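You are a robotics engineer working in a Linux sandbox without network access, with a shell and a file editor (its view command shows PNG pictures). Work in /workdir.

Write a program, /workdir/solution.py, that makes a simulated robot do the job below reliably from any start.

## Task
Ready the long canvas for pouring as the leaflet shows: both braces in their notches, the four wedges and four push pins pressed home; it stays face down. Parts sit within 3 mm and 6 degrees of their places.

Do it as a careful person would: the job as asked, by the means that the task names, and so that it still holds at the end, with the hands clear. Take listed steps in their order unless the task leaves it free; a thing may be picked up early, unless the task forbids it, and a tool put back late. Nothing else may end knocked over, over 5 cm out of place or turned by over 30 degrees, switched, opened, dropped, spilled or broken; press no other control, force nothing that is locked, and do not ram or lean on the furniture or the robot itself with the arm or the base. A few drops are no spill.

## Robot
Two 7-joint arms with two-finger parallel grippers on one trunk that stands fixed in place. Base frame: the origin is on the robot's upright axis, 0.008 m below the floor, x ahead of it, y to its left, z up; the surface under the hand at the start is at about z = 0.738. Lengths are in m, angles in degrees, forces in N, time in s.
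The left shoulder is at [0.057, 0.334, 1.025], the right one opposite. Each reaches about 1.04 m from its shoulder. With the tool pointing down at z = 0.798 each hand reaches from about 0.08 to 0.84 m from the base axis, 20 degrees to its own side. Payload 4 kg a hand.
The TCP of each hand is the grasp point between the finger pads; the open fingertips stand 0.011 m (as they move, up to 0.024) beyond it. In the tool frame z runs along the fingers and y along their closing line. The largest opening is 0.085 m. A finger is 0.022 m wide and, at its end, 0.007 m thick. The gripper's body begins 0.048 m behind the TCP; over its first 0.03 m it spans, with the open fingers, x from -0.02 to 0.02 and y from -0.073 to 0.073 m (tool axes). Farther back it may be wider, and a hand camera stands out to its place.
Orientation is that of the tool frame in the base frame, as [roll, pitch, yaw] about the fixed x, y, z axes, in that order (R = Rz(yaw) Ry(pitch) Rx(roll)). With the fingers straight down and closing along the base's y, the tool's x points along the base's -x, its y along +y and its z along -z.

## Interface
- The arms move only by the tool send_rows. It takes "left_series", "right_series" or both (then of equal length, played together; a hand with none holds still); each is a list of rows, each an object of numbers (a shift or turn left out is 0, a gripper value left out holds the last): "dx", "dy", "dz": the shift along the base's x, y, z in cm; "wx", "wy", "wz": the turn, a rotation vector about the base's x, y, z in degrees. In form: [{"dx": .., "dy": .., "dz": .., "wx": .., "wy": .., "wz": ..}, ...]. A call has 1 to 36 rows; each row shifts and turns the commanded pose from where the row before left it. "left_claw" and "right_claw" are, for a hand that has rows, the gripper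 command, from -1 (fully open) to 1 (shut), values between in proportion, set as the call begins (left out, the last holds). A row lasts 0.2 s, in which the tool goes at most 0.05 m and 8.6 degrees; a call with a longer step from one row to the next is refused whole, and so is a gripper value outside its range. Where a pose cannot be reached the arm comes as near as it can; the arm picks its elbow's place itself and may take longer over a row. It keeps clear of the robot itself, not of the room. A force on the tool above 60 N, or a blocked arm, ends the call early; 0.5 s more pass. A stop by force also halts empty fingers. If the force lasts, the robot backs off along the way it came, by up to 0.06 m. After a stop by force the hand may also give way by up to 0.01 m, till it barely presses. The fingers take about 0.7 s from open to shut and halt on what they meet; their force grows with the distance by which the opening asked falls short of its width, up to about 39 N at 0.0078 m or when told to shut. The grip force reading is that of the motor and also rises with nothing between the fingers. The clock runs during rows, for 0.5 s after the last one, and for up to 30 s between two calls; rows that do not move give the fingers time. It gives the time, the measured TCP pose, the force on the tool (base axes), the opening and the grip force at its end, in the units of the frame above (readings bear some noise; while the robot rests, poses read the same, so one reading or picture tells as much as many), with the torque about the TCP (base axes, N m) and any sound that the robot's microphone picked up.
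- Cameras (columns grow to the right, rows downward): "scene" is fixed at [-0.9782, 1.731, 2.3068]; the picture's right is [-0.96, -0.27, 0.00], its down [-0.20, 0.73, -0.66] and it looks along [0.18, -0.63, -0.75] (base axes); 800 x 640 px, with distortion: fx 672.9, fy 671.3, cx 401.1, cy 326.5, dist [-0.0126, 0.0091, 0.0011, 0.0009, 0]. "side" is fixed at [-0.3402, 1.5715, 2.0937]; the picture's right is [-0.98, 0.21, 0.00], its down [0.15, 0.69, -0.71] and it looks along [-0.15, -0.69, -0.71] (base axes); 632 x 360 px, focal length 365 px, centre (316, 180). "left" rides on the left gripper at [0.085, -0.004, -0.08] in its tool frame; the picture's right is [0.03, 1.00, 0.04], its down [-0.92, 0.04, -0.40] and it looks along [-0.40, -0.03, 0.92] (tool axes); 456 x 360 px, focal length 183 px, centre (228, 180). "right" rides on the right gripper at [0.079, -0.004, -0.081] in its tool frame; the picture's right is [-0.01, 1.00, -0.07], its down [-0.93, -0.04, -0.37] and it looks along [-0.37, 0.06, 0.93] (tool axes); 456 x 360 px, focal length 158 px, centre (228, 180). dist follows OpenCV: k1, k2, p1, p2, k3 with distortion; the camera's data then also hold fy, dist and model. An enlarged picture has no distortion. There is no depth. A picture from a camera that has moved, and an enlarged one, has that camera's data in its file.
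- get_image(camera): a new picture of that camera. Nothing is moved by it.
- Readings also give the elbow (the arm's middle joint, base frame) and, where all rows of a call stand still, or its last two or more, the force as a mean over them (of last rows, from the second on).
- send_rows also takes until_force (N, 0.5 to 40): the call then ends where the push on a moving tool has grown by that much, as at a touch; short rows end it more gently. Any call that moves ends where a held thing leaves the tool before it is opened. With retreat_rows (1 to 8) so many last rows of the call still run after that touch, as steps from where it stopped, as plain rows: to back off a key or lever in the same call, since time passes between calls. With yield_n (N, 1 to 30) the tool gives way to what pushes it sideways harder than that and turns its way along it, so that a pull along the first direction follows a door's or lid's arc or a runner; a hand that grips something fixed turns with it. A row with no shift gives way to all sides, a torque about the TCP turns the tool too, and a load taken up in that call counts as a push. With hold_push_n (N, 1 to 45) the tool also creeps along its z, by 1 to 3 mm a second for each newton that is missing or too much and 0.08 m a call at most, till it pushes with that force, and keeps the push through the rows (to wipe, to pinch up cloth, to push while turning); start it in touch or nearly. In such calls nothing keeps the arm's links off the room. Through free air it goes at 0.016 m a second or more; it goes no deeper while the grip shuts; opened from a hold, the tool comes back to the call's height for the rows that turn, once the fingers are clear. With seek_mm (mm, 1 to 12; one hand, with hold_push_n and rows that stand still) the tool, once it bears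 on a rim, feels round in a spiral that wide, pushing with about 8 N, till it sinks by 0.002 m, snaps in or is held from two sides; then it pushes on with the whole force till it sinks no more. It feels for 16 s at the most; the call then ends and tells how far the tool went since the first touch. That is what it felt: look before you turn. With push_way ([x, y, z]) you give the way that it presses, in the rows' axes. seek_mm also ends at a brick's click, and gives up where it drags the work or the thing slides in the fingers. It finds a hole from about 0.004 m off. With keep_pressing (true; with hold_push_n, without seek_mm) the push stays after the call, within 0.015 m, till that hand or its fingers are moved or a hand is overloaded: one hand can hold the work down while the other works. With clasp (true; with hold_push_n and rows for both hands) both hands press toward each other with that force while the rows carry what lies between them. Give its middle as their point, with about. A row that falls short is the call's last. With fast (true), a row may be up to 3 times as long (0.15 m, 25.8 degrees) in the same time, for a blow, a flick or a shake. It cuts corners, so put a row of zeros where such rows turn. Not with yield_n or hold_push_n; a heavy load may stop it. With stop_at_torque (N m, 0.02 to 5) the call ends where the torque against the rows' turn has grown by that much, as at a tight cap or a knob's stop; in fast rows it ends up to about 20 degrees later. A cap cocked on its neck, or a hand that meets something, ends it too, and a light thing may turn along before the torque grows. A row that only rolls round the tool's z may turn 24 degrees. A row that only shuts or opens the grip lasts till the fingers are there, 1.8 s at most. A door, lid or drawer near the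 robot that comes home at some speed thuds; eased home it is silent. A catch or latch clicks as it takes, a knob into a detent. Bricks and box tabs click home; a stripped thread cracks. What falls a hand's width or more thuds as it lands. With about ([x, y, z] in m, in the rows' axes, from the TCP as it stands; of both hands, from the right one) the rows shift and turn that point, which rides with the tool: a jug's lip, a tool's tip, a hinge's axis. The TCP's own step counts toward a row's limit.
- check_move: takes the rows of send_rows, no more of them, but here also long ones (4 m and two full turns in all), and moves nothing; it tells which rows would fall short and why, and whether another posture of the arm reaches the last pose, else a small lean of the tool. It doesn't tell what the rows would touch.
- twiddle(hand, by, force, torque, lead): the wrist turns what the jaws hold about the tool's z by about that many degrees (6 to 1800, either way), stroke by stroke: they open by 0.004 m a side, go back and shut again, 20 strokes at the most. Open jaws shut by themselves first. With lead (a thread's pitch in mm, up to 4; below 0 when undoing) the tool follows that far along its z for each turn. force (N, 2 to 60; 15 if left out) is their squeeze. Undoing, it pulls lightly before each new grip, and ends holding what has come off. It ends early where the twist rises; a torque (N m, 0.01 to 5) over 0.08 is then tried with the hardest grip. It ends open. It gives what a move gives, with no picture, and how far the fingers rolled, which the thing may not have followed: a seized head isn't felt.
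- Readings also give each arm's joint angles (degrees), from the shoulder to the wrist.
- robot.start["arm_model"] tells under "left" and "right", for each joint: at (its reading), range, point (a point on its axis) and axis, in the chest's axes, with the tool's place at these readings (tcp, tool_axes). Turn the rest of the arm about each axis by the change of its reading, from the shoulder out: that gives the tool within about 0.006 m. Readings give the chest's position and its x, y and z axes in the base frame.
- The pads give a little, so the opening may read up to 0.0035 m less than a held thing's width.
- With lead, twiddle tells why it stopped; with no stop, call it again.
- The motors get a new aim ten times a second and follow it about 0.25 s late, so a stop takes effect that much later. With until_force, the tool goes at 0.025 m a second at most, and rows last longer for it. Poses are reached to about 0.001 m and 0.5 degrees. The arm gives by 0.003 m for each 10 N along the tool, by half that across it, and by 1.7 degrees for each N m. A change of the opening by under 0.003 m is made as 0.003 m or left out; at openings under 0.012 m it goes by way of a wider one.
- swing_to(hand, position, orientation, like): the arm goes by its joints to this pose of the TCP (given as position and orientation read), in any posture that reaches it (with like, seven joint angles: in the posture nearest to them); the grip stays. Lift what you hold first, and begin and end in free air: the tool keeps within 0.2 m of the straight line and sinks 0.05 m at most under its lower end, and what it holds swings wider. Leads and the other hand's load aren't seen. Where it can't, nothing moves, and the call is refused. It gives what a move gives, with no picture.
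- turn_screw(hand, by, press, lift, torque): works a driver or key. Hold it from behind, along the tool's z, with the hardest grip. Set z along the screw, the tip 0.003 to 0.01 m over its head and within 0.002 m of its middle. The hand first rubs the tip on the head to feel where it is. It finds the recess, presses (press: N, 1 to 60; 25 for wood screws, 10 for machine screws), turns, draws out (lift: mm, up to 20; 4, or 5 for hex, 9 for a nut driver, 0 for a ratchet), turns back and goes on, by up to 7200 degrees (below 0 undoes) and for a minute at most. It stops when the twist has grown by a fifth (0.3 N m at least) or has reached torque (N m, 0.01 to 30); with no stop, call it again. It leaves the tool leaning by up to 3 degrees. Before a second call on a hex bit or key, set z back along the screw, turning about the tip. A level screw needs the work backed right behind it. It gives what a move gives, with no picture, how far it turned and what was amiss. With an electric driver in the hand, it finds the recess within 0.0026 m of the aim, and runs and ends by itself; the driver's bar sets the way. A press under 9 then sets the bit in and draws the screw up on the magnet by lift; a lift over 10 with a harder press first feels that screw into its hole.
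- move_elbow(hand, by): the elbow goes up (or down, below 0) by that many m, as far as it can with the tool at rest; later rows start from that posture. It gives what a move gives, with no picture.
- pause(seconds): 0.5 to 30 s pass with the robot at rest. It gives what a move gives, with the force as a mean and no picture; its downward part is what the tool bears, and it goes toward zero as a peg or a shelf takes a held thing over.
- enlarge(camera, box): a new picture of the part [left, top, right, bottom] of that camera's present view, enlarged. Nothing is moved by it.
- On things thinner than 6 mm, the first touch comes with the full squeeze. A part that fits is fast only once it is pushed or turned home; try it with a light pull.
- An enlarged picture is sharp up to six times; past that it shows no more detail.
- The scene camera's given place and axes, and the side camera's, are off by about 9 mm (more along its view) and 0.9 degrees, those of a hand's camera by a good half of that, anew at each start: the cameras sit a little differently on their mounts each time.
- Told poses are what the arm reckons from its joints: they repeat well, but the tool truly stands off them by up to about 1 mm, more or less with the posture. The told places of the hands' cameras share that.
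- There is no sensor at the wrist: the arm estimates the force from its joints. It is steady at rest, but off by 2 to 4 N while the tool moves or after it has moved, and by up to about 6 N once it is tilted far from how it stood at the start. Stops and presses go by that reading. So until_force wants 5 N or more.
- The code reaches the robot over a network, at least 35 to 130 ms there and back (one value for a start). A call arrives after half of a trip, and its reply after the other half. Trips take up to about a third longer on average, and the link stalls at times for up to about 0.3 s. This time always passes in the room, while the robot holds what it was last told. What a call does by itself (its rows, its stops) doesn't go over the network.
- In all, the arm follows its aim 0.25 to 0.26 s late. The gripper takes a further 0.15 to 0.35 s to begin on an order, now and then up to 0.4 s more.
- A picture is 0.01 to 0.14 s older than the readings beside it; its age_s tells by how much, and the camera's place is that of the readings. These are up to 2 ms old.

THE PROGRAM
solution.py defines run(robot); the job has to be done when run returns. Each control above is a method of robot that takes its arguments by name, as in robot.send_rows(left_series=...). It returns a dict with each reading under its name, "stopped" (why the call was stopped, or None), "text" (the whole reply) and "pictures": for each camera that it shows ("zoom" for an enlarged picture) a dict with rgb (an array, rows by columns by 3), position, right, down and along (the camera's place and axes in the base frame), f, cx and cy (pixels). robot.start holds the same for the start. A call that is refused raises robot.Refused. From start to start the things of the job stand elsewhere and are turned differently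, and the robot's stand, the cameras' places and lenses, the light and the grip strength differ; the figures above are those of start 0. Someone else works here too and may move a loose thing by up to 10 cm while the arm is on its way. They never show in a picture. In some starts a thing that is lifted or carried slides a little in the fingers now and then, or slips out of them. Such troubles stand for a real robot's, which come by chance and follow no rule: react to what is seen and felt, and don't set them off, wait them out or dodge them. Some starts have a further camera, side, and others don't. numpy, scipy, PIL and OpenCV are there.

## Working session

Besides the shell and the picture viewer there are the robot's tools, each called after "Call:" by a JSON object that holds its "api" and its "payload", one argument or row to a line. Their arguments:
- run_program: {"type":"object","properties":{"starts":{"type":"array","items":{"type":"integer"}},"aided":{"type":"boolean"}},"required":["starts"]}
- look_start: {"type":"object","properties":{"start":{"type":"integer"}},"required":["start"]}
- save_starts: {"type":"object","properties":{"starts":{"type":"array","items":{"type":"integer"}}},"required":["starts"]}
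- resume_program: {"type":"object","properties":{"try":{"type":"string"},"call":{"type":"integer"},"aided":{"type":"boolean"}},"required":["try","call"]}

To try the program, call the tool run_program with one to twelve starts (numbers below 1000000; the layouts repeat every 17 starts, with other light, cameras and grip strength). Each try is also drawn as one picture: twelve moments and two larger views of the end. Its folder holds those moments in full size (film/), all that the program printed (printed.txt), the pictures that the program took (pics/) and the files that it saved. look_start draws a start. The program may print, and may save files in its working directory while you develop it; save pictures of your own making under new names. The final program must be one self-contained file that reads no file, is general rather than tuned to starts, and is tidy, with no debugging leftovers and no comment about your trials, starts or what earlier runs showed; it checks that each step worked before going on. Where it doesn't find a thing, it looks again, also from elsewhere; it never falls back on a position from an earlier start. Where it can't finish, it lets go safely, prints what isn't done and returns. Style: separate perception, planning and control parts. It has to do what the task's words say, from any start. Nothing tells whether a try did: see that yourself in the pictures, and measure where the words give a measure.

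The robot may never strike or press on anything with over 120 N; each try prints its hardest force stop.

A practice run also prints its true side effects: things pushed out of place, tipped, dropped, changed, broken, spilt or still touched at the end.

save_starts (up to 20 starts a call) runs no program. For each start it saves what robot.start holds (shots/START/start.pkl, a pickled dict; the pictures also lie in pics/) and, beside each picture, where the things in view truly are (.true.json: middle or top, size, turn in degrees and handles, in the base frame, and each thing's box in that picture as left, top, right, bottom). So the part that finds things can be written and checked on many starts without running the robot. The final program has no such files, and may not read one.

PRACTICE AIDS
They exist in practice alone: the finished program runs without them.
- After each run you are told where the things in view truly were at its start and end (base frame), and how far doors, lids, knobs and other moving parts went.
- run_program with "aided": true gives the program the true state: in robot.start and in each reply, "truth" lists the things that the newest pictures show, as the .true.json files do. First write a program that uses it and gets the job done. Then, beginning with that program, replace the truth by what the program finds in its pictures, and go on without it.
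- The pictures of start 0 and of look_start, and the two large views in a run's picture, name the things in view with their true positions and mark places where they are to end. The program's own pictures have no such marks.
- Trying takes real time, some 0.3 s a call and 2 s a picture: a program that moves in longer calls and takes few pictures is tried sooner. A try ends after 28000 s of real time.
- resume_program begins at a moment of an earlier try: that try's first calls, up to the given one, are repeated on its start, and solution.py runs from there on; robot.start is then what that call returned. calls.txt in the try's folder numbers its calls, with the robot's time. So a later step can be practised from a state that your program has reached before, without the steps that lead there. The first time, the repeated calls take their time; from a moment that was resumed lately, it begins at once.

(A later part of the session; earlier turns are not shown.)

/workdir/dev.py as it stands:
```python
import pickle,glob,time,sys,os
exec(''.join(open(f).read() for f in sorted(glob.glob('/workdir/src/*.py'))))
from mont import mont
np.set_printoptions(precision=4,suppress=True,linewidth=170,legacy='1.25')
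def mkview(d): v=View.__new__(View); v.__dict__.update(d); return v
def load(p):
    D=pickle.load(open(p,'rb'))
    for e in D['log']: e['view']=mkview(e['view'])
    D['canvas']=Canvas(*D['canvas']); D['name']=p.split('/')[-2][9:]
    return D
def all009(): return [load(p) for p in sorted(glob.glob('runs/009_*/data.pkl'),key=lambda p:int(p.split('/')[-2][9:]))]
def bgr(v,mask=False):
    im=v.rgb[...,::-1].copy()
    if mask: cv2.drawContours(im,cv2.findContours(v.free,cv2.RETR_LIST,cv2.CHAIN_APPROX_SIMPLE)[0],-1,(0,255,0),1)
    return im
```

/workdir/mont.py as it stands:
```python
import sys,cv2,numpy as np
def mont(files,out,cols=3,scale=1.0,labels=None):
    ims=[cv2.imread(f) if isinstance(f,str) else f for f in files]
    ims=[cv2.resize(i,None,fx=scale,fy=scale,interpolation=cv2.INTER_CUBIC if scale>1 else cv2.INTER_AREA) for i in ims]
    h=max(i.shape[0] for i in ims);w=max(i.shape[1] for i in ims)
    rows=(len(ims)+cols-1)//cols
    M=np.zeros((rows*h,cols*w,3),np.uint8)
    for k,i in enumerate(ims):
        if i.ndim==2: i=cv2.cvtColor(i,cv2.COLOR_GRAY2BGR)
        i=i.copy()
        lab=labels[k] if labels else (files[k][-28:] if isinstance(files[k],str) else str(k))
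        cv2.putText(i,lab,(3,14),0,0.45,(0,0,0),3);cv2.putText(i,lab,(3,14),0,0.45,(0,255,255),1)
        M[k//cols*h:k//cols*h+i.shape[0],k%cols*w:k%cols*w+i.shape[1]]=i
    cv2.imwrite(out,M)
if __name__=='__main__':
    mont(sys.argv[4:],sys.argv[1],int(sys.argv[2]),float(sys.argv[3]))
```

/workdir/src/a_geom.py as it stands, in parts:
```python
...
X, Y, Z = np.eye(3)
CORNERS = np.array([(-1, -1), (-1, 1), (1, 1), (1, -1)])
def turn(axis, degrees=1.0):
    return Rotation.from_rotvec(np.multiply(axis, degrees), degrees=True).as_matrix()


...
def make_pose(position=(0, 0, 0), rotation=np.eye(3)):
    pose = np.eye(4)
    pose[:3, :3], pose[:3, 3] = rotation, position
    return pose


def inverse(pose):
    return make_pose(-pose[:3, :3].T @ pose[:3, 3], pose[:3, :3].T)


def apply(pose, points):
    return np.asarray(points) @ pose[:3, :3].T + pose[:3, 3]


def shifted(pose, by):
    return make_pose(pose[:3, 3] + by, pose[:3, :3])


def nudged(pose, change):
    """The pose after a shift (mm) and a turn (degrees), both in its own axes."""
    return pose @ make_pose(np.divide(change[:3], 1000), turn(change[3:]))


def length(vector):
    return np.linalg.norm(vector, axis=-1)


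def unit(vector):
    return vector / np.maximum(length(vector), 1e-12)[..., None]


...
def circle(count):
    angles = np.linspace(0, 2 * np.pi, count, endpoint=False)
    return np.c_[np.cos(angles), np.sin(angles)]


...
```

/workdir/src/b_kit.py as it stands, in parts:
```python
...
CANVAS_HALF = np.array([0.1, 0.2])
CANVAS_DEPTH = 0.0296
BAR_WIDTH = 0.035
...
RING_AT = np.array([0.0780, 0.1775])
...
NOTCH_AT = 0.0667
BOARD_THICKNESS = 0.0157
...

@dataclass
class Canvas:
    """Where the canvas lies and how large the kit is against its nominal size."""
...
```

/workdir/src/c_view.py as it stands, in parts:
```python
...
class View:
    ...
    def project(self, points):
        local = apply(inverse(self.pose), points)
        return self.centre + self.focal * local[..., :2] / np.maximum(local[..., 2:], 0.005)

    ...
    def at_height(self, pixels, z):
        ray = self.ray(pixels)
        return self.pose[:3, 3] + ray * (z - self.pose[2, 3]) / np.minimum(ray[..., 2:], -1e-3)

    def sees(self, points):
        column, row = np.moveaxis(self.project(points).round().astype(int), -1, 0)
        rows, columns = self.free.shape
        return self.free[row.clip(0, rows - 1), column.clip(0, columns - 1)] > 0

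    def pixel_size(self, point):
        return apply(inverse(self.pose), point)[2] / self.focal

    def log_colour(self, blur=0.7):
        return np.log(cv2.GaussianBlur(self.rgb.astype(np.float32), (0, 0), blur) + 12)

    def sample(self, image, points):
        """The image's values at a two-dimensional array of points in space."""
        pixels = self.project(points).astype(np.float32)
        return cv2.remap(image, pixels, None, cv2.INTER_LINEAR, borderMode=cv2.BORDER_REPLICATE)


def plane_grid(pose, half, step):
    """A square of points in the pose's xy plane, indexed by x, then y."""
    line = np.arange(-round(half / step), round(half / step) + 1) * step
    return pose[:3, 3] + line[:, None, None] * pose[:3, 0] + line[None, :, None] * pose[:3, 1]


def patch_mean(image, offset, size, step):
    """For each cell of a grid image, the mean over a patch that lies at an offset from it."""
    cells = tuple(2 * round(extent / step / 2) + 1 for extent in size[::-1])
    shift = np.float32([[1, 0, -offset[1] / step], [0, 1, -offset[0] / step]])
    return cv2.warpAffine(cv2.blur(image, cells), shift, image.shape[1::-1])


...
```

View /workdir/v/a.png

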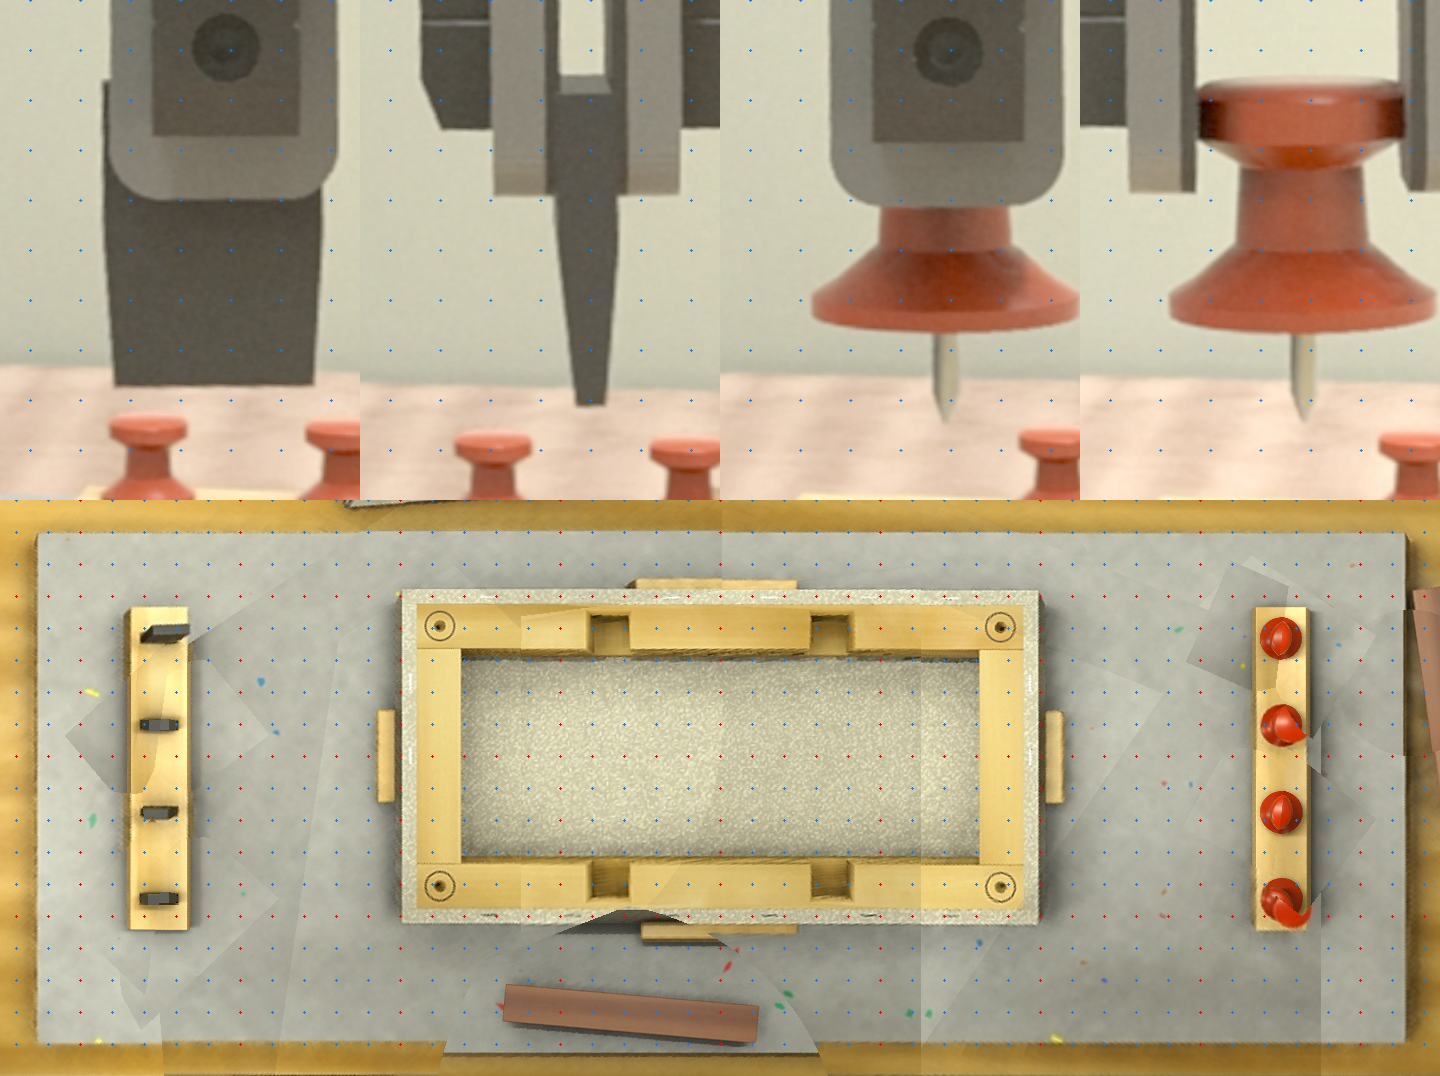

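```bash
cd /workdir; python3 - <<'E'
s=open('src/b_kit.py').read()
s=s[:s.index('@dataclass\nclass Canvas')]
s+='''def block(*sections):
    """Rings of corner points of a solid with rectangular sections, each (z, half x, half y)."""
    return np.array([np.c_[CORNERS * (x, y), np.full(4, z)] for z, x, y in sections])


def lathe(*sections):
    """Rings of points of a solid with round sections, each (z, radius)."""
    return np.array([np.c_[circle(48) * radius, np.full(48, z)] for z, radius in sections])


@dataclass(frozen=True, eq=False)
class Kind:
    """A kind of part. Its frame lies in the middle of its top, with z up when it is seated."""
    name: str
    shape: np.ndarray     # rings of surface points from the top down
    seats: tuple          # (x, y, z, yaw) in the canvas frame
    contrast: np.ndarray  # mixes of log colour that show its edges; a single one rises outwards
    edge: float           # a clear step in that mix


BRACE = Kind("brace", block((0, 0.0798, 0.0116), (-0.0157, 0.0798, 0.0116)),
             tuple((0, side * NOTCH_AT, 0, 0) for side in (-1, 1)),
             np.array([(0.3, 0.4, 0.3), (1.5, -1.5, 0), (0, 0.8, -0.8)]), 0.12)
WEDGE = Kind("wedge", block((0, 0.0109, 0.003), (-0.014, 0.0109, 0.003), (-0.03, 0.01, 0.0015)),
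             tuple((x * 0.0832, y * NOTCH_AT, 0.0146, 90) for x, y in CORNERS),
             np.array([(1.0, 0, 0)]), 0.25)
PIN = Kind("push pin", lathe((0, 0.0085), (-0.0012, 0.011), (-0.0048, 0.011), (-0.0085, 0.006),
                             (-0.016, 0.0065), (-0.0215, 0.0133), (-0.023, 0.0133), (-0.0335, 0)),
           tuple((x, y, 0.023, 0) for x, y in CORNERS * RING_AT),
           np.array([(-1.0, 1.2, -0.2)]), 0.3)
KINDS = (BRACE, WEDGE, PIN)


@dataclass
class Box:
    pose: np.ndarray
    half: np.ndarray

    @classmethod
    def between(cls, frame, low, high):
        return cls(frame @ make_pose(np.add(low, high) / 2), np.abs(np.subtract(high, low)) / 2)

    def distance(self, points):
        """Distance from the surface, below zero inside."""
        beyond = np.abs(apply(inverse(self.pose), points)) - self.half
        return length(np.maximum(beyond, 0)) + np.minimum(beyond.max(-1), 0)

    def hides(self, eye, points):
        """Which of the points lie in the box or behind it, as seen from the eye."""
        eye, points = apply(inverse(self.pose), eye), apply(inverse(self.pose), points)
        core = self.half - 0.0012
        shares = (np.array([-core, core])[:, None] - eye) / (points - eye + 1e-12)
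        return shares.min(0).max(-1) < np.minimum(shares.max(0).min(-1), 1)


@dataclass(eq=False)
class Part:
    kind: Kind
    pose: np.ndarray
    scale: float
    score: float = 0.0  # how well the pictures bear this pose out, from 0 to 1

    @property
    def shape(self):
        return self.kind.shape * self.scale

    @property
    def middle(self):
        return apply(self.pose, self.shape[:7].mean((0, 1)))

    def at(self, pose, score=0.0):
        return Part(self.kind, pose, self.scale, score)

    def boxes(self):
        shape = self.shape
        pieces = (shape[:3], shape[3:5], shape[5:7]) if self.kind is PIN else [shape]
        return [Box.between(self.pose, piece.min((0, 1)), piece.max((0, 1))) for piece in pieces]


@dataclass
class Canvas:
    """Where the canvas lies and how large the kit is against its nominal size."""
    pose: np.ndarray
    scale: float

    def point(self, local):
        return apply(self.pose, np.multiply(local, self.scale))

    def local(self, points):
        return apply(inverse(self.pose), points) / self.scale

    def rings(self):
        return self.point(np.c_[CORNERS * RING_AT, np.zeros(4)])

    def seated(self, kind, seat):
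        """A part as it would sit in that seat."""
        pose = make_pose(self.point(seat[:3]), self.pose[:3, :3] @ turn(Z, seat[3]))
        return Part(kind, pose, self.scale)

    def fixtures(self):
        """The table, the work board with its cleats and racks, and the canvas on it."""
        board, strip = -CANVAS_DEPTH, -CANVAS_DEPTH + BOARD_THICKNESS
        table = board - BOARD_THICKNESS
        (x, y), (inner_x, inner_y) = CANVAS_HALF, CANVAS_HALF - BAR_WIDTH
        spans = [((-1, -1.5, -0.2), (1, 1.5, table)),
                 ((-0.188, -0.424, table), (0.148, 0.424, board)),
                 ((-x, -y, board), (x, y, board + 0.0015)),
                 ((-0.108, 0.333, board), (0.093, 0.369, strip)),
                 ((-0.108, -0.366, board), (0.093, -0.335, strip))]
        for side in (-1, 1):
            spans += [((side * inner_x, -y, board), (side * x, y, 0)),
                      ((-x, side * inner_y, board), (x, side * y, 0)),
                      ((side * x, -0.051, board), (side * (x + 0.014), 0.051, strip)),
                      ((-0.031, side * y, board), (0.031, side * (y + 0.014), strip))]
        return [Box.between(self.pose, *np.multiply(span, self.scale)) for span in spans]


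'''
open('src/b_kit.py','w').write(s)
E
cat > src/d_parts.py <<'E'
# ---- spotting parts in an overview ---------------------------------------------------------------


def spot_braces(view, canvas):
    """Rough braces: warm-coloured strips of the right size with an edge on all four sides."""
    step, scale = 0.002, canvas.scale
    half_length, half_width = BRACE.shape[0].max(0)[:2] * scale
    colour = view.log_colour(0.9) @ np.float32(BRACE.contrast.T)
    middle = view.at_height(np.array(view.free.shape[::-1]) / 2, canvas.point([0, 0, -0.018])[2])
    found = []
    for yaw in np.arange(0, 180, 3):
        grid = plane_grid(make_pose(middle, turn(Z, yaw)), 0.3, step)
        image, seen = view.sample(colour, grid), view.sees(grid)
        sides, ends = (np.tanh(length(patch_mean(np.gradient(image, axis=axis), (0, 0), size, step))
                               / (0.6 * BRACE.edge)) * seen
                       for axis, size in ((1, (0.04, 0)), (0, (0, 0.016))))
        near_side, near_end = cv2.dilate(sides, np.ones((1, 3))), cv2.dilate(ends, np.ones((5, 1)))
        pieces = [patch_mean(near_side, (along * half_length, side * half_width), (0.02, 0), step)
                  for along in (-0.65, 0, 0.65) for side in (-1, 1)]
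        pieces += 2 * [patch_mean(near_end, (side * half_length, 0), (0, 0), step) for side in (-1, 1)]
        body = (1.7 * half_length, half_width)
        crossings = cv2.dilate(ends, np.ones((round(body[0] / step) | 1, 1)))
        warmth = patch_mean(image[..., 1] + image[..., 2], (0, 0), body, step)
        score = np.exp(np.log(np.add(pieces, 0.01)).mean(0)) * (1 - 0.5 * crossings) * (warmth > 0.3)
        for cell in zip(*np.nonzero((score > 0.45) & (score == cv2.dilate(score, np.ones((15, 15)))))):
            found.append(Part(BRACE, make_pose(grid[cell], turn(Z, yaw)), scale, float(score[cell])))
    return distinct(found)


def spot_blobs(view, canvas, kind):
    """Rough push pins (red blobs) or wedges (small dark blobs without colour)."""
    colour = view.log_colour()
    height = canvas.point([0, 0, -0.008])[2]
    pixel = view.pixel_size(view.at_height(np.array(view.free.shape[::-1]) / 2, height))
    disc = cv2.getStructuringElement(cv2.MORPH_ELLIPSE, (round(0.04 / pixel) | 1,) * 2)
    mix = (colour @ np.float32(kind.contrast.T))[..., 0]
    depth = cv2.morphologyEx(mix, cv2.MORPH_BLACKHAT, disc)
    if kind is PIN:
        mask, areas = (depth > 0.35) & (mix < -0.6), (2.5e-4, 1.4e-3)
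    else:
        warmth = colour[..., 0] - colour[..., 2]
        grey = np.percentile(warmth[colour.mean(-1) > np.percentile(colour.mean(-1), 25)], 8)
        mask, areas = (depth > 0.28) & (warmth < grey + 0.38), (7e-5, 1.1e-3)
    mask = cv2.morphologyEx(np.uint8(mask), cv2.MORPH_OPEN, np.ones((3, 3)))
    count, labels, stats, centres = cv2.connectedComponentsWithStats(mask)
    found = []
    for label in range(1, count):
        blob = labels == label
        if (areas[0] < stats[label, 4] * pixel ** 2 < areas[1] and view.free[blob].all()
                and 0.014 < stats[label, 2:4].max() * pixel < 0.055):
            score = float(np.tanh(depth[blob].mean()))
            found.append(Part(kind, make_pose(view.at_height(centres[label], height) + 0.012 * Z),
                              canvas.scale, score))
    return found


def spot_parts(view, canvas, kind):
    return spot_braces(view, canvas) if kind is BRACE else spot_blobs(view, canvas, kind)


def distinct(parts, apart=0.022):
    """The parts, best first, without second sightings of the same one."""
    kept = []
    for part in sorted(parts, key=lambda part: -part.score):
        if all(min(box.distance(part.middle) for box in other.boxes()) > apart / 2 for other in kept):
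            kept.append(part)
    return kept


# ---- fitting a part's outline to close views -----------------------------------------------------


def block_edges(part, eye):
    """Pieces of a block's edges that face the eye: middles, half vectors, whether on its outline."""
    rings = part.shape
    following = np.roll(rings, -1, axis=1)
    normals = np.cross(following[:-1] - rings[:-1], rings[1:] - rings[:-1])
    facing = (normals * (eye - rings[:-1])).sum(-1) > 0
    edges = []
    for k in range(4):
        edges.append((rings[0, k], following[0, k], facing[0, k], eye[2] > 0))
        edges.append((rings[-1, k], following[-1, k], facing[-1, k], eye[2] < rings[-1, 0, 2]))
        edges += [(rings[n, k], rings[n + 1, k], facing[n, k], facing[n, k - 1]) for n in range(len(facing))]
    pieces = []
    for start, end, first, second in edges:
        if first or second:
            count = 2 if length(end - start) < 0.018 else 3 if length(end - start) < 0.05 else 8
            pieces += [(start + (end - start) * (n + 0.7) / (count + 0.4),
                        (end - start) / (2 * count + 0.8), first != second) for n in range(count)]
    return [np.array(column) for column in zip(*pieces)]


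def rim_edges(part, view):
    """Short tangents all round the outline of a push pin's head."""
    points, ways = part.shape[:7].reshape(-1, 3), circle(24)
    farthest = (view.project(apply(part.pose, points)) @ ways.T).argmax(0)
    tangents = np.c_[-ways[:, 1], ways[:, 0]] @ (inverse(part.pose) @ view.pose)[:3, :2].T
    return points[farthest], 0.0012 * tangents, np.ones(len(ways), bool)


class EdgeImage:
    """Measures, in one view, how clear an edge lies where a part's pose would put one."""

    def __init__(self, view, part, covers):
        self.view, self.covers = view, covers
        self.pixel = view.pixel_size(part.middle)
        self.image = view.log_colour(0.6) @ np.float32(part.kind.contrast.T / part.kind.edge)
        self.slopes = {}

    def outline(self, part):
        """The visible edge pieces: middles (part frame), pixels along them, normals, outline flags."""
        view, eye = self.view, self.view.pose[:3, 3]
        middles, halves, outer = (rim_edges(part, view) if part.kind is PIN
                                  else block_edges(part, apply(inverse(part.pose), eye)))
        points = apply(part.pose, middles[:, None] + halves[:, None] * np.linspace(-1, 1, 5)[:, None])
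        pixels = view.project(points)
        along = pixels[:, -1] - pixels[:, 0]
        seen = view.sees(points).all(1) & (length(along) * self.pixel > 0.4 * length(halves))
        for box in self.covers:
            seen &= ~box.hides(eye, points[:, 2])
        normals = unit(along[:, ::-1] * (1, -1))
        normals *= np.sign(((pixels[:, 2] - view.project(part.middle)) * normals).sum(1))[:, None]
        return middles[seen], pixels[seen], normals[seen], outer[seen]

    def steps(self, pixels, normals, outer, shifts, blur):
        """The step across each piece at each shift in pixels; 1 is a clear one."""
        if blur not in self.slopes:
            smooth = np.atleast_3d(cv2.GaussianBlur(self.image, (0, 0), blur)) * 2.5 * np.hypot(blur, 1.2)
            self.slopes[blur] = [np.float32(np.gradient(smooth, axis=axis)) for axis in (1, 0)]
        places = np.float32(pixels[:, :, None] + shifts[..., None, :, :])
        step = 0
        for slope, share in zip(self.slopes[blur], normals.T):
            values = cv2.remap(slope, places.reshape(-1, *places.shape[2:]), None, cv2.INTER_LINEAR)
            step = step + values.reshape(*places.shape[:3], -1).mean(1) * share[:, None, None]
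        if step.shape[-1] > 1:
            return length(step)
        return np.where(outer[:, None], np.maximum(step[..., 0], 0), np.abs(step[..., 0]))

    def support(self, part, shifts, blur):
        """For each shift of the part in space, its edges' summed clearness, and what that could be."""
        _, pixels, normals, outer = self.outline(part)
        if len(outer) == 0:
            return np.zeros(len(shifts)), 0.0
        moved = self.view.project(part.middle + shifts) - self.view.project(part.middle)
        weights = np.where(outer, 1.0, 0.3)
        return weights @ np.tanh(self.steps(pixels, normals, outer, moved, blur)), weights.sum()

    def nearest_edges(self, part, reach):
        """The likeliest edge within reach of each piece: middles, normals, offsets, weights."""
        middles, pixels, normals, outer = self.outline(part)
        if len(outer) == 0:
            return middles, normals, np.zeros(0), np.zeros(0)
        reach = max(reach / self.pixel, 2.0)
        offsets = np.arange(-reach, reach + 0.1, 0.25)
        steps = self.steps(pixels, normals, outer, normals[:, None] * offsets[:, None], 0.8)
        peaks = (steps >= np.roll(steps, 1, 1)) & (steps >= np.roll(steps, -1, 1))
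        peaks[:, [0, -1]] = False
        merit = peaks * steps / (1 + steps) * np.exp(-0.7 * (offsets / reach) ** 2)
        weights = np.tanh(3 * merit.max(1)) * np.where(outer, 1.0, 0.5)
        return middles, normals, (pixels[:, 2] * normals).sum(1) + offsets[merit.argmax(1)], weights


def best_shift(images, part, shifts, blur):
    """The part after the one of the shifts that suits the pictures best, with its score."""
    sums, totals = zip(*(image.support(part, shifts, max(0.8, round(blur / image.pixel, 1)))
                         for image in images))
    scores = sum(sums) / max(sum(totals), 4.0)
    return part.at(shifted(part.pose, shifts[scores.argmax()]), float(scores.max()))


def refine(images, part, spread, reaches=(0.003, 0.002, 0.001, 0.001)):
    """Draws the part's outline onto the edges; spread is the doubt about its pose (mm, degrees)."""
    change = np.zeros(6)
    for reach in reaches:
        edges = [image.nearest_edges(part.at(nudged(part.pose, change)), reach) for image in images]

        def misses(values):
            pose, rows = nudged(part.pose, values), [values / spread]
            for image, (middles, normals, offsets, weights) in zip(images, edges):
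                across = (image.view.project(apply(pose, middles)) * normals).sum(1) - offsets
                rows.append(weights * across * image.pixel / (reach / 5))
            return np.concatenate(rows)

        change = least_squares(misses, change, loss="soft_l1", max_nfev=15).x
    return best_shift(images, part.at(nudged(part.pose, change)), np.zeros((1, 3)), 0)


def fit_part(views, guesses, covers, within, spread):
    """The part as the views show it, starting from the best few guesses.

    within holds up to three vectors along which a guess may be off.
    """
    covers = [box for box in covers if box.distance(guesses[0].middle) < 0.1]
    images = [EdgeImage(view, guesses[0], covers) for view in views]
    ranges = [np.linspace(-way, way, 2 * round(length(way) / 0.0015) + 1) for way in within]
    shifts = np.array([sum(parts, np.zeros(3)) for parts in itertools.product(*ranges)])
    rough = sorted((best_shift(images, guess, shifts, 0.0007) for guess in guesses),
                   key=lambda part: -part.score)
    return max((refine(images, part, np.array(spread, float)) for part in rough[:4]),
               key=lambda part: part.score)


E
cat > t2.py <<'E'
from dev import *
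NM={BRACE:'canvas brace',WEDGE:'canvas wedge',PIN:'giant push pin'}
for D in all009():
    cv=D['canvas']; t0=time.time(); out=[]
    for kind in KINDS:
        F=distinct([p for e in D['log'] if e['tag']=='tile' for p in spot_parts(e['view'],cv,kind) if -.24<cv.local(p.middle)[0]<.26])
        T=[np.array(t['centre']) for t in D['truth'] if t['name']==NM[kind]]
        s=''
        for p in F[:len(kind.seats)+3]:
            d=min(length((p.middle-t)[:2]) for t in T)
            s+=' %.2f:%s'%(p.score,'%.0f'%(d*1000) if d<.015 else 'X(%.2f,%.2f)'%tuple(cv.local(p.middle)[:2]))
        out.append(f'{kind.name[0]}{len(F)}'+s)
    print(D['name'],' | '.join(out),'%.0fs'%(time.time()-t0))
E
python3 t2.py
```

```text
1 b23 0.94:4 0.93:1 0.73:X(-0.00,-0.18) 0.70:X(-0.00,0.18) 0.64:X(-0.19,0.29) | w23 0.75:4 0.69:3 0.68:4 0.67:X(0.20,-0.00) 0.66:X(-0.21,-0.02) 0.64:2 0.60:X(-0.20,0.13) | p4 0.80:6 0.80:2 0.80:2 0.80:2 11s
4 b30 0.88:5 0.84:2 0.69:X(-0.00,-0.17) 0.68:X(-0.00,0.17) 0.58:X(0.10,0.13) | w40 0.70:4 0.69:3 0.64:4 0.62:4 0.56:X(-0.22,0.07) 0.55:X(-0.22,0.49) 0.55:X(-0.22,0.46) | p4 0.83:0 0.83:1 0.82:0 0.82:1 12s
5 b29 0.89:5 0.78:2 0.74:X(-0.01,-0.19) 0.73:X(-0.00,0.18) 0.63:X(-0.20,-0.33) | w33 0.66:3 0.66:X(-0.22,-0.04) 0.61:3 0.58:X(-0.22,0.22) 0.58:X(-0.21,0.12) 0.55:3 0.54:X(-0.21,-0.10) | p4 0.82:2 0.82:6 0.81:2 0.81:2 12s
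6 b22 0.94:3 0.87:4 0.81:X(-0.00,0.17) 0.77:X(-0.19,-0.13) 0.77:X(-0.00,-0.19) | w32 0.72:3 0.70:4 0.65:3 0.62:X(-0.20,0.16) 0.60:3 0.57:X(0.12,-0.28) 0.56:X(-0.01,-0.20) | p4 0.83:1 0.82:1 0.81:1 0.80:1 12s
8 b25 0.96:2 0.90:5 0.80:X(-0.00,0.19) 0.76:X(-0.00,-0.18) 0.59:X(0.10,0.13) | w24 0.71:3 0.68:4 0.66:X(-0.22,0.21) 0.63:3 0.58:2 0.57:X(-0.22,0.31) 0.48:X(0.26,0.17) | p4 0.83:3 0.83:2 0.82:3 0.82:3 11s
10 b22 0.78:5 0.77:X(-0.00,0.18) 0.75:X(-0.00,-0.19) 0.65:X(-0.20,0.44) 0.60:X(-0.19,0.30) | w40 0.70:4 0.66:4 0.62:4 0.61:X(-0.21,-0.05) 0.60:X(-0.21,0.34) 0.59:2 0.59:X(-0.21,0.23) | p4 0.70:0 0.69:1 0.69:1 0.69:1 12s
12 b25 0.95:1 0.88:3 0.79:X(-0.00,0.17) 0.77:X(-0.00,-0.19) 0.67:X(-0.03,-0.33) | w39 0.71:X(-0.21,0.18) 0.69:6 0.68:2 0.63:X(-0.22,0.03) 0.62:5 0.61:X(-0.22,0.27) 0.61:5 | p4 0.76:2 0.75:2 0.74:1 0.73:1 12s
13 b19 0.93:0 0.91:1 0.74:X(-0.00,-0.19) 0.68:X(-0.00,0.19) 0.58:X(-0.19,0.29) | w33 0.71:4 0.71:X(-0.21,0.23) 0.67:3 0.66:X(-0.21,0.47) 0.63:5 0.58:4 0.52:X(0.16,-0.18) | p4 0.69:1 0.68:3 0.67:3 0.67:3 10s
14 b15 0.93:1 0.89:2 0.73:X(-0.00,-0.19) 0.59:X(-0.19,0.29) 0.57:X(-0.19,-0.10) | w26 0.74:X(-0.01,-0.33) 0.68:X(-0.07,-0.33) 0.64:X(-0.21,0.19) 0.63:4 0.62:3 0.54:3 0.53:3 | p4 0.75:3 0.74:2 0.72:2 0.72:2 10s
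15 b27 0.93:3 0.92:7 0.80:X(-0.00,0.19) 0.75:X(-0.00,-0.19) 0.71:X(-0.19,-0.13) | w29 0.75:4 0.74:4 0.70:3 0.68:3 0.66:X(0.15,-0.08) 0.59:X(0.15,-0.10) 0.59:X(0.15,0.09) | p4 0.68:5 0.66:2 0.65:3 0.65:3 10s
17 b34 0.94:2 0.91:1 0.72:X(-0.19,0.30) 0.70:X(-0.00,0.18) 0.67:X(-0.01,-0.16) | w31 0.74:5 0.71:X(-0.20,0.22) 0.70:5 0.65:4 0.65:X(-0.21,0.07) 0.64:4 0.62:X(-0.21,0.44) | p4 0.71:1 0.70:1 0.69:0 0.68:1 10s
21 b13 0.93:4 0.92:1 0.73:X(-0.00,0.19) 0.73:X(-0.01,-0.19) 0.53:X(0.08,-0.12) | w31 0.67:4 0.66:3 0.59:4 0.58:3 0.55:X(-0.23,0.20) 0.51:X(-0.22,0.48) 0.50:X(-0.22,0.07) | p4 0.72:3 0.71:3 0.69:1 0.68:3 11s
```

```bash
cd /workdir && ls && wc -l src/*.py && cat src/a_geom.py src/b_kit.py
```

```text
an0.py
an1.py
an2.py
collect.py
dev.py
lib0.py
mont.py
pics
runs
shots
solution.py
src
start0
summ.py
t1.py
t2.py
v
   81 src/a_geom.py
  157 src/b_kit.py
  157 src/c_view.py
  202 src/d_parts.py
   62 src/e_plan.py
   85 src/g_arm.py
  744 total
"""Readies a long canvas for pouring: two braces, then four wedges, then four push pins.

Lengths are in metres, angles in degrees, forces in newtons. A pose is a 4 x 4 matrix in the
robot's base frame unless said otherwise.
"""
import itertools
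from dataclasses import dataclass

import cv2
import numpy as np
from scipy.optimize import least_squares
from scipy.spatial.transform import Rotation

# ==================================================================================================
# Geometry
# ==================================================================================================

X, Y, Z = np.eye(3)
CORNERS = np.array([(-1, -1), (-1, 1), (1, 1), (1, -1)])


def turn(axis, degrees=1.0):
    return Rotation.from_rotvec(np.multiply(axis, degrees), degrees=True).as_matrix()


def rotation_vector(rotation):
    return Rotation.from_matrix(rotation).as_rotvec(degrees=True)


def make_pose(position=(0, 0, 0), rotation=np.eye(3)):
    pose = np.eye(4)
    pose[:3, :3], pose[:3, 3] = rotation, position
    return pose


def inverse(pose):
    return make_pose(-pose[:3, :3].T @ pose[:3, 3], pose[:3, :3].T)


def apply(pose, points):
    return np.asarray(points) @ pose[:3, :3].T + pose[:3, 3]


def shifted(pose, by):
    return make_pose(pose[:3, 3] + by, pose[:3, :3])


def nudged(pose, change):
    """The pose after a shift (mm) and a turn (degrees), both in its own axes."""
    return pose @ make_pose(np.divide(change[:3], 1000), turn(change[3:]))


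def length(vector):
    return np.linalg.norm(vector, axis=-1)


def unit(vector):
    return vector / np.maximum(length(vector), 1e-12)[..., None]


def wrapped(angle):
    return (angle + 180) % 360 - 180


def heading(vector):
    return np.degrees(np.arctan2(vector[1], vector[0]))


def angle_between(a, b):
    return np.degrees(np.arccos(np.clip(a @ b, -1, 1)))


def circle(count):
    angles = np.linspace(0, 2 * np.pi, count, endpoint=False)
    return np.c_[np.cos(angles), np.sin(angles)]


def box_corners(xs, ys, zs):
    return np.array(list(itertools.product(xs, ys, zs)), float)


# ==================================================================================================
# Shapes of the kit (at its nominal size) and of the hand
# ==================================================================================================

# The canvas frame lies in the top of the bars: x across them and away from the robot, y to the left.
CANVAS_HALF = np.array([0.1, 0.2])
CANVAS_DEPTH = 0.0296
BAR_WIDTH = 0.035
CLOTH_HEM = 0.009
RING_AT = np.array([0.0780, 0.1775])
RING_RADIUS = 0.0086
NOTCH_AT = 0.0667
BOARD_THICKNESS = 0.0157
WORK_HEIGHT = 0.775  # where the search for the canvas begins; its real height is measured

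FINGERS_DOWN = np.diag([1.0, -1.0, -1.0])
FULL_OPENING = 0.085
WRIST_TO_TCP = 0.31


def fingertip(opening):
    """How far the fingertips stand beyond the TCP."""
    return np.interp(opening, [0, 0.02, 0.042, 0.064, 0.085], [0.0235, 0.024, 0.0222, 0.018, 0.011])


def hand_hulls(opening):
    """The fingers, their linkages and the palm, as convex point sets in the tool frame."""
    tip, half = fingertip(opening), opening / 2
    hulls = [np.r_[box_corners((-0.013, 0.013), (-0.02, 0.02), [-0.048]),
                   box_corners((-0.02, 0.02), (-0.045, 0.045), [-0.075])]]
    for side in (-1, 1):
        pad = box_corners((-0.011, 0.011), (half, half + 0.0075), (tip - 0.038, tip))
        back = box_corners((-0.008, 0.008), (half + 0.007, half + 0.0145), (tip - 0.04, tip - 0.006))
        link = np.r_[box_corners((-0.014, 0.014), (half + 0.001, half + 0.018), [tip - 0.037]),
                     box_corners((-0.018, 0.018), (half + 0.001, half + 0.034), [tip - 0.045]),
                     box_corners((-0.02, 0.02), (0.005, 0.068), [-0.068])]
        hulls += [hull * (1, side, 1) for hull in (pad, back, link)]
    return hulls


def block(*sections):
    """Rings of corner points of a solid with rectangular sections, each (z, half x, half y)."""
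    return np.array([np.c_[CORNERS * (x, y), np.full(4, z)] for z, x, y in sections])


def lathe(*sections):
    """Rings of points of a solid with round sections, each (z, radius)."""
    return np.array([np.c_[circle(48) * radius, np.full(48, z)] for z, radius in sections])


@dataclass(frozen=True, eq=False)
class Kind:
    """A kind of part. Its frame lies in the middle of its top, with z up when it is seated."""
    name: str
    shape: np.ndarray     # rings of surface points from the top down
    seats: tuple          # (x, y, z, yaw) in the canvas frame
    contrast: np.ndarray  # mixes of log colour that show its edges; a single one rises outwards
    edge: float           # a clear step in that mix


BRACE = Kind("brace", block((0, 0.0798, 0.0116), (-0.0157, 0.0798, 0.0116)),
             tuple((0, side * NOTCH_AT, 0, 0) for side in (-1, 1)),
             np.array([(0.3, 0.4, 0.3), (1.5, -1.5, 0), (0, 0.8, -0.8)]), 0.12)
WEDGE = Kind("wedge", block((0, 0.0109, 0.003), (-0.014, 0.0109, 0.003), (-0.03, 0.01, 0.0015)),
             tuple((x * 0.0832, y * NOTCH_AT, 0.0146, 90) for x, y in CORNERS),
             np.array([(1.0, 0, 0)]), 0.25)
PIN = Kind("push pin", lathe((0, 0.0085), (-0.0012, 0.011), (-0.0048, 0.011), (-0.0085, 0.006),
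                             (-0.016, 0.0065), (-0.0215, 0.0133), (-0.023, 0.0133), (-0.0335, 0)),
           tuple((x, y, 0.023, 0) for x, y in CORNERS * RING_AT),
           np.array([(-1.0, 1.2, -0.2)]), 0.3)
KINDS = (BRACE, WEDGE, PIN)


@dataclass
class Box:
    pose: np.ndarray
    half: np.ndarray

    @classmethod
    def between(cls, frame, low, high):
        return cls(frame @ make_pose(np.add(low, high) / 2), np.abs(np.subtract(high, low)) / 2)

    def distance(self, points):
        """Distance from the surface, below zero inside."""
        beyond = np.abs(apply(inverse(self.pose), points)) - self.half
        return length(np.maximum(beyond, 0)) + np.minimum(beyond.max(-1), 0)

    def hides(self, eye, points):
        """Which of the points lie in the box or behind it, as seen from the eye."""
        eye, points = apply(inverse(self.pose), eye), apply(inverse(self.pose), points)
        core = self.half - 0.0012
        shares = (np.array([-core, core])[:, None] - eye) / (points - eye + 1e-12)
        return shares.min(0).max(-1) < np.minimum(shares.max(0).min(-1), 1)


@dataclass(eq=False)
class Part:
    kind: Kind
    pose: np.ndarray
    scale: float
    score: float = 0.0  # how well the pictures bear this pose out, from 0 to 1

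    @property
    def shape(self):
        return self.kind.shape * self.scale

    @property
    def middle(self):
        return apply(self.pose, self.shape[:7].mean((0, 1)))

    def at(self, pose, score=0.0):
        return Part(self.kind, pose, self.scale, score)

    def boxes(self):
        shape = self.shape
        pieces = (shape[:3], shape[3:5], shape[5:7]) if self.kind is PIN else [shape]
        return [Box.between(self.pose, piece.min((0, 1)), piece.max((0, 1))) for piece in pieces]


@dataclass
class Canvas:
    """Where the canvas lies and how large the kit is against its nominal size."""
    pose: np.ndarray
    scale: float

    def point(self, local):
        return apply(self.pose, np.multiply(local, self.scale))

    def local(self, points):
        return apply(inverse(self.pose), points) / self.scale

    def rings(self):
        return self.point(np.c_[CORNERS * RING_AT, np.zeros(4)])

    def seated(self, kind, seat):
        """A part as it would sit in that seat."""
        pose = make_pose(self.point(seat[:3]), self.pose[:3, :3] @ turn(Z, seat[3]))
        return Part(kind, pose, self.scale)

    def fixtures(self):
        """The table, the work board with its cleats and racks, and the canvas on it."""
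        board, strip = -CANVAS_DEPTH, -CANVAS_DEPTH + BOARD_THICKNESS
        table = board - BOARD_THICKNESS
        (x, y), (inner_x, inner_y) = CANVAS_HALF, CANVAS_HALF - BAR_WIDTH
        spans = [((-1, -1.5, -0.2), (1, 1.5, table)),
                 ((-0.188, -0.424, table), (0.148, 0.424, board)),
                 ((-x, -y, board), (x, y, board + 0.0015)),
                 ((-0.108, 0.333, board), (0.093, 0.369, strip)),
                 ((-0.108, -0.366, board), (0.093, -0.335, strip))]
        for side in (-1, 1):
            spans += [((side * inner_x, -y, board), (side * x, y, 0)),
                      ((-x, side * inner_y, board), (x, side * y, 0)),
                      ((side * x, -0.051, board), (side * (x + 0.014), 0.051, strip)),
                      ((-0.031, side * y, board), (0.031, side * (y + 0.014), strip))]
        return [Box.between(self.pose, *np.multiply(span, self.scale)) for span in spans]
```

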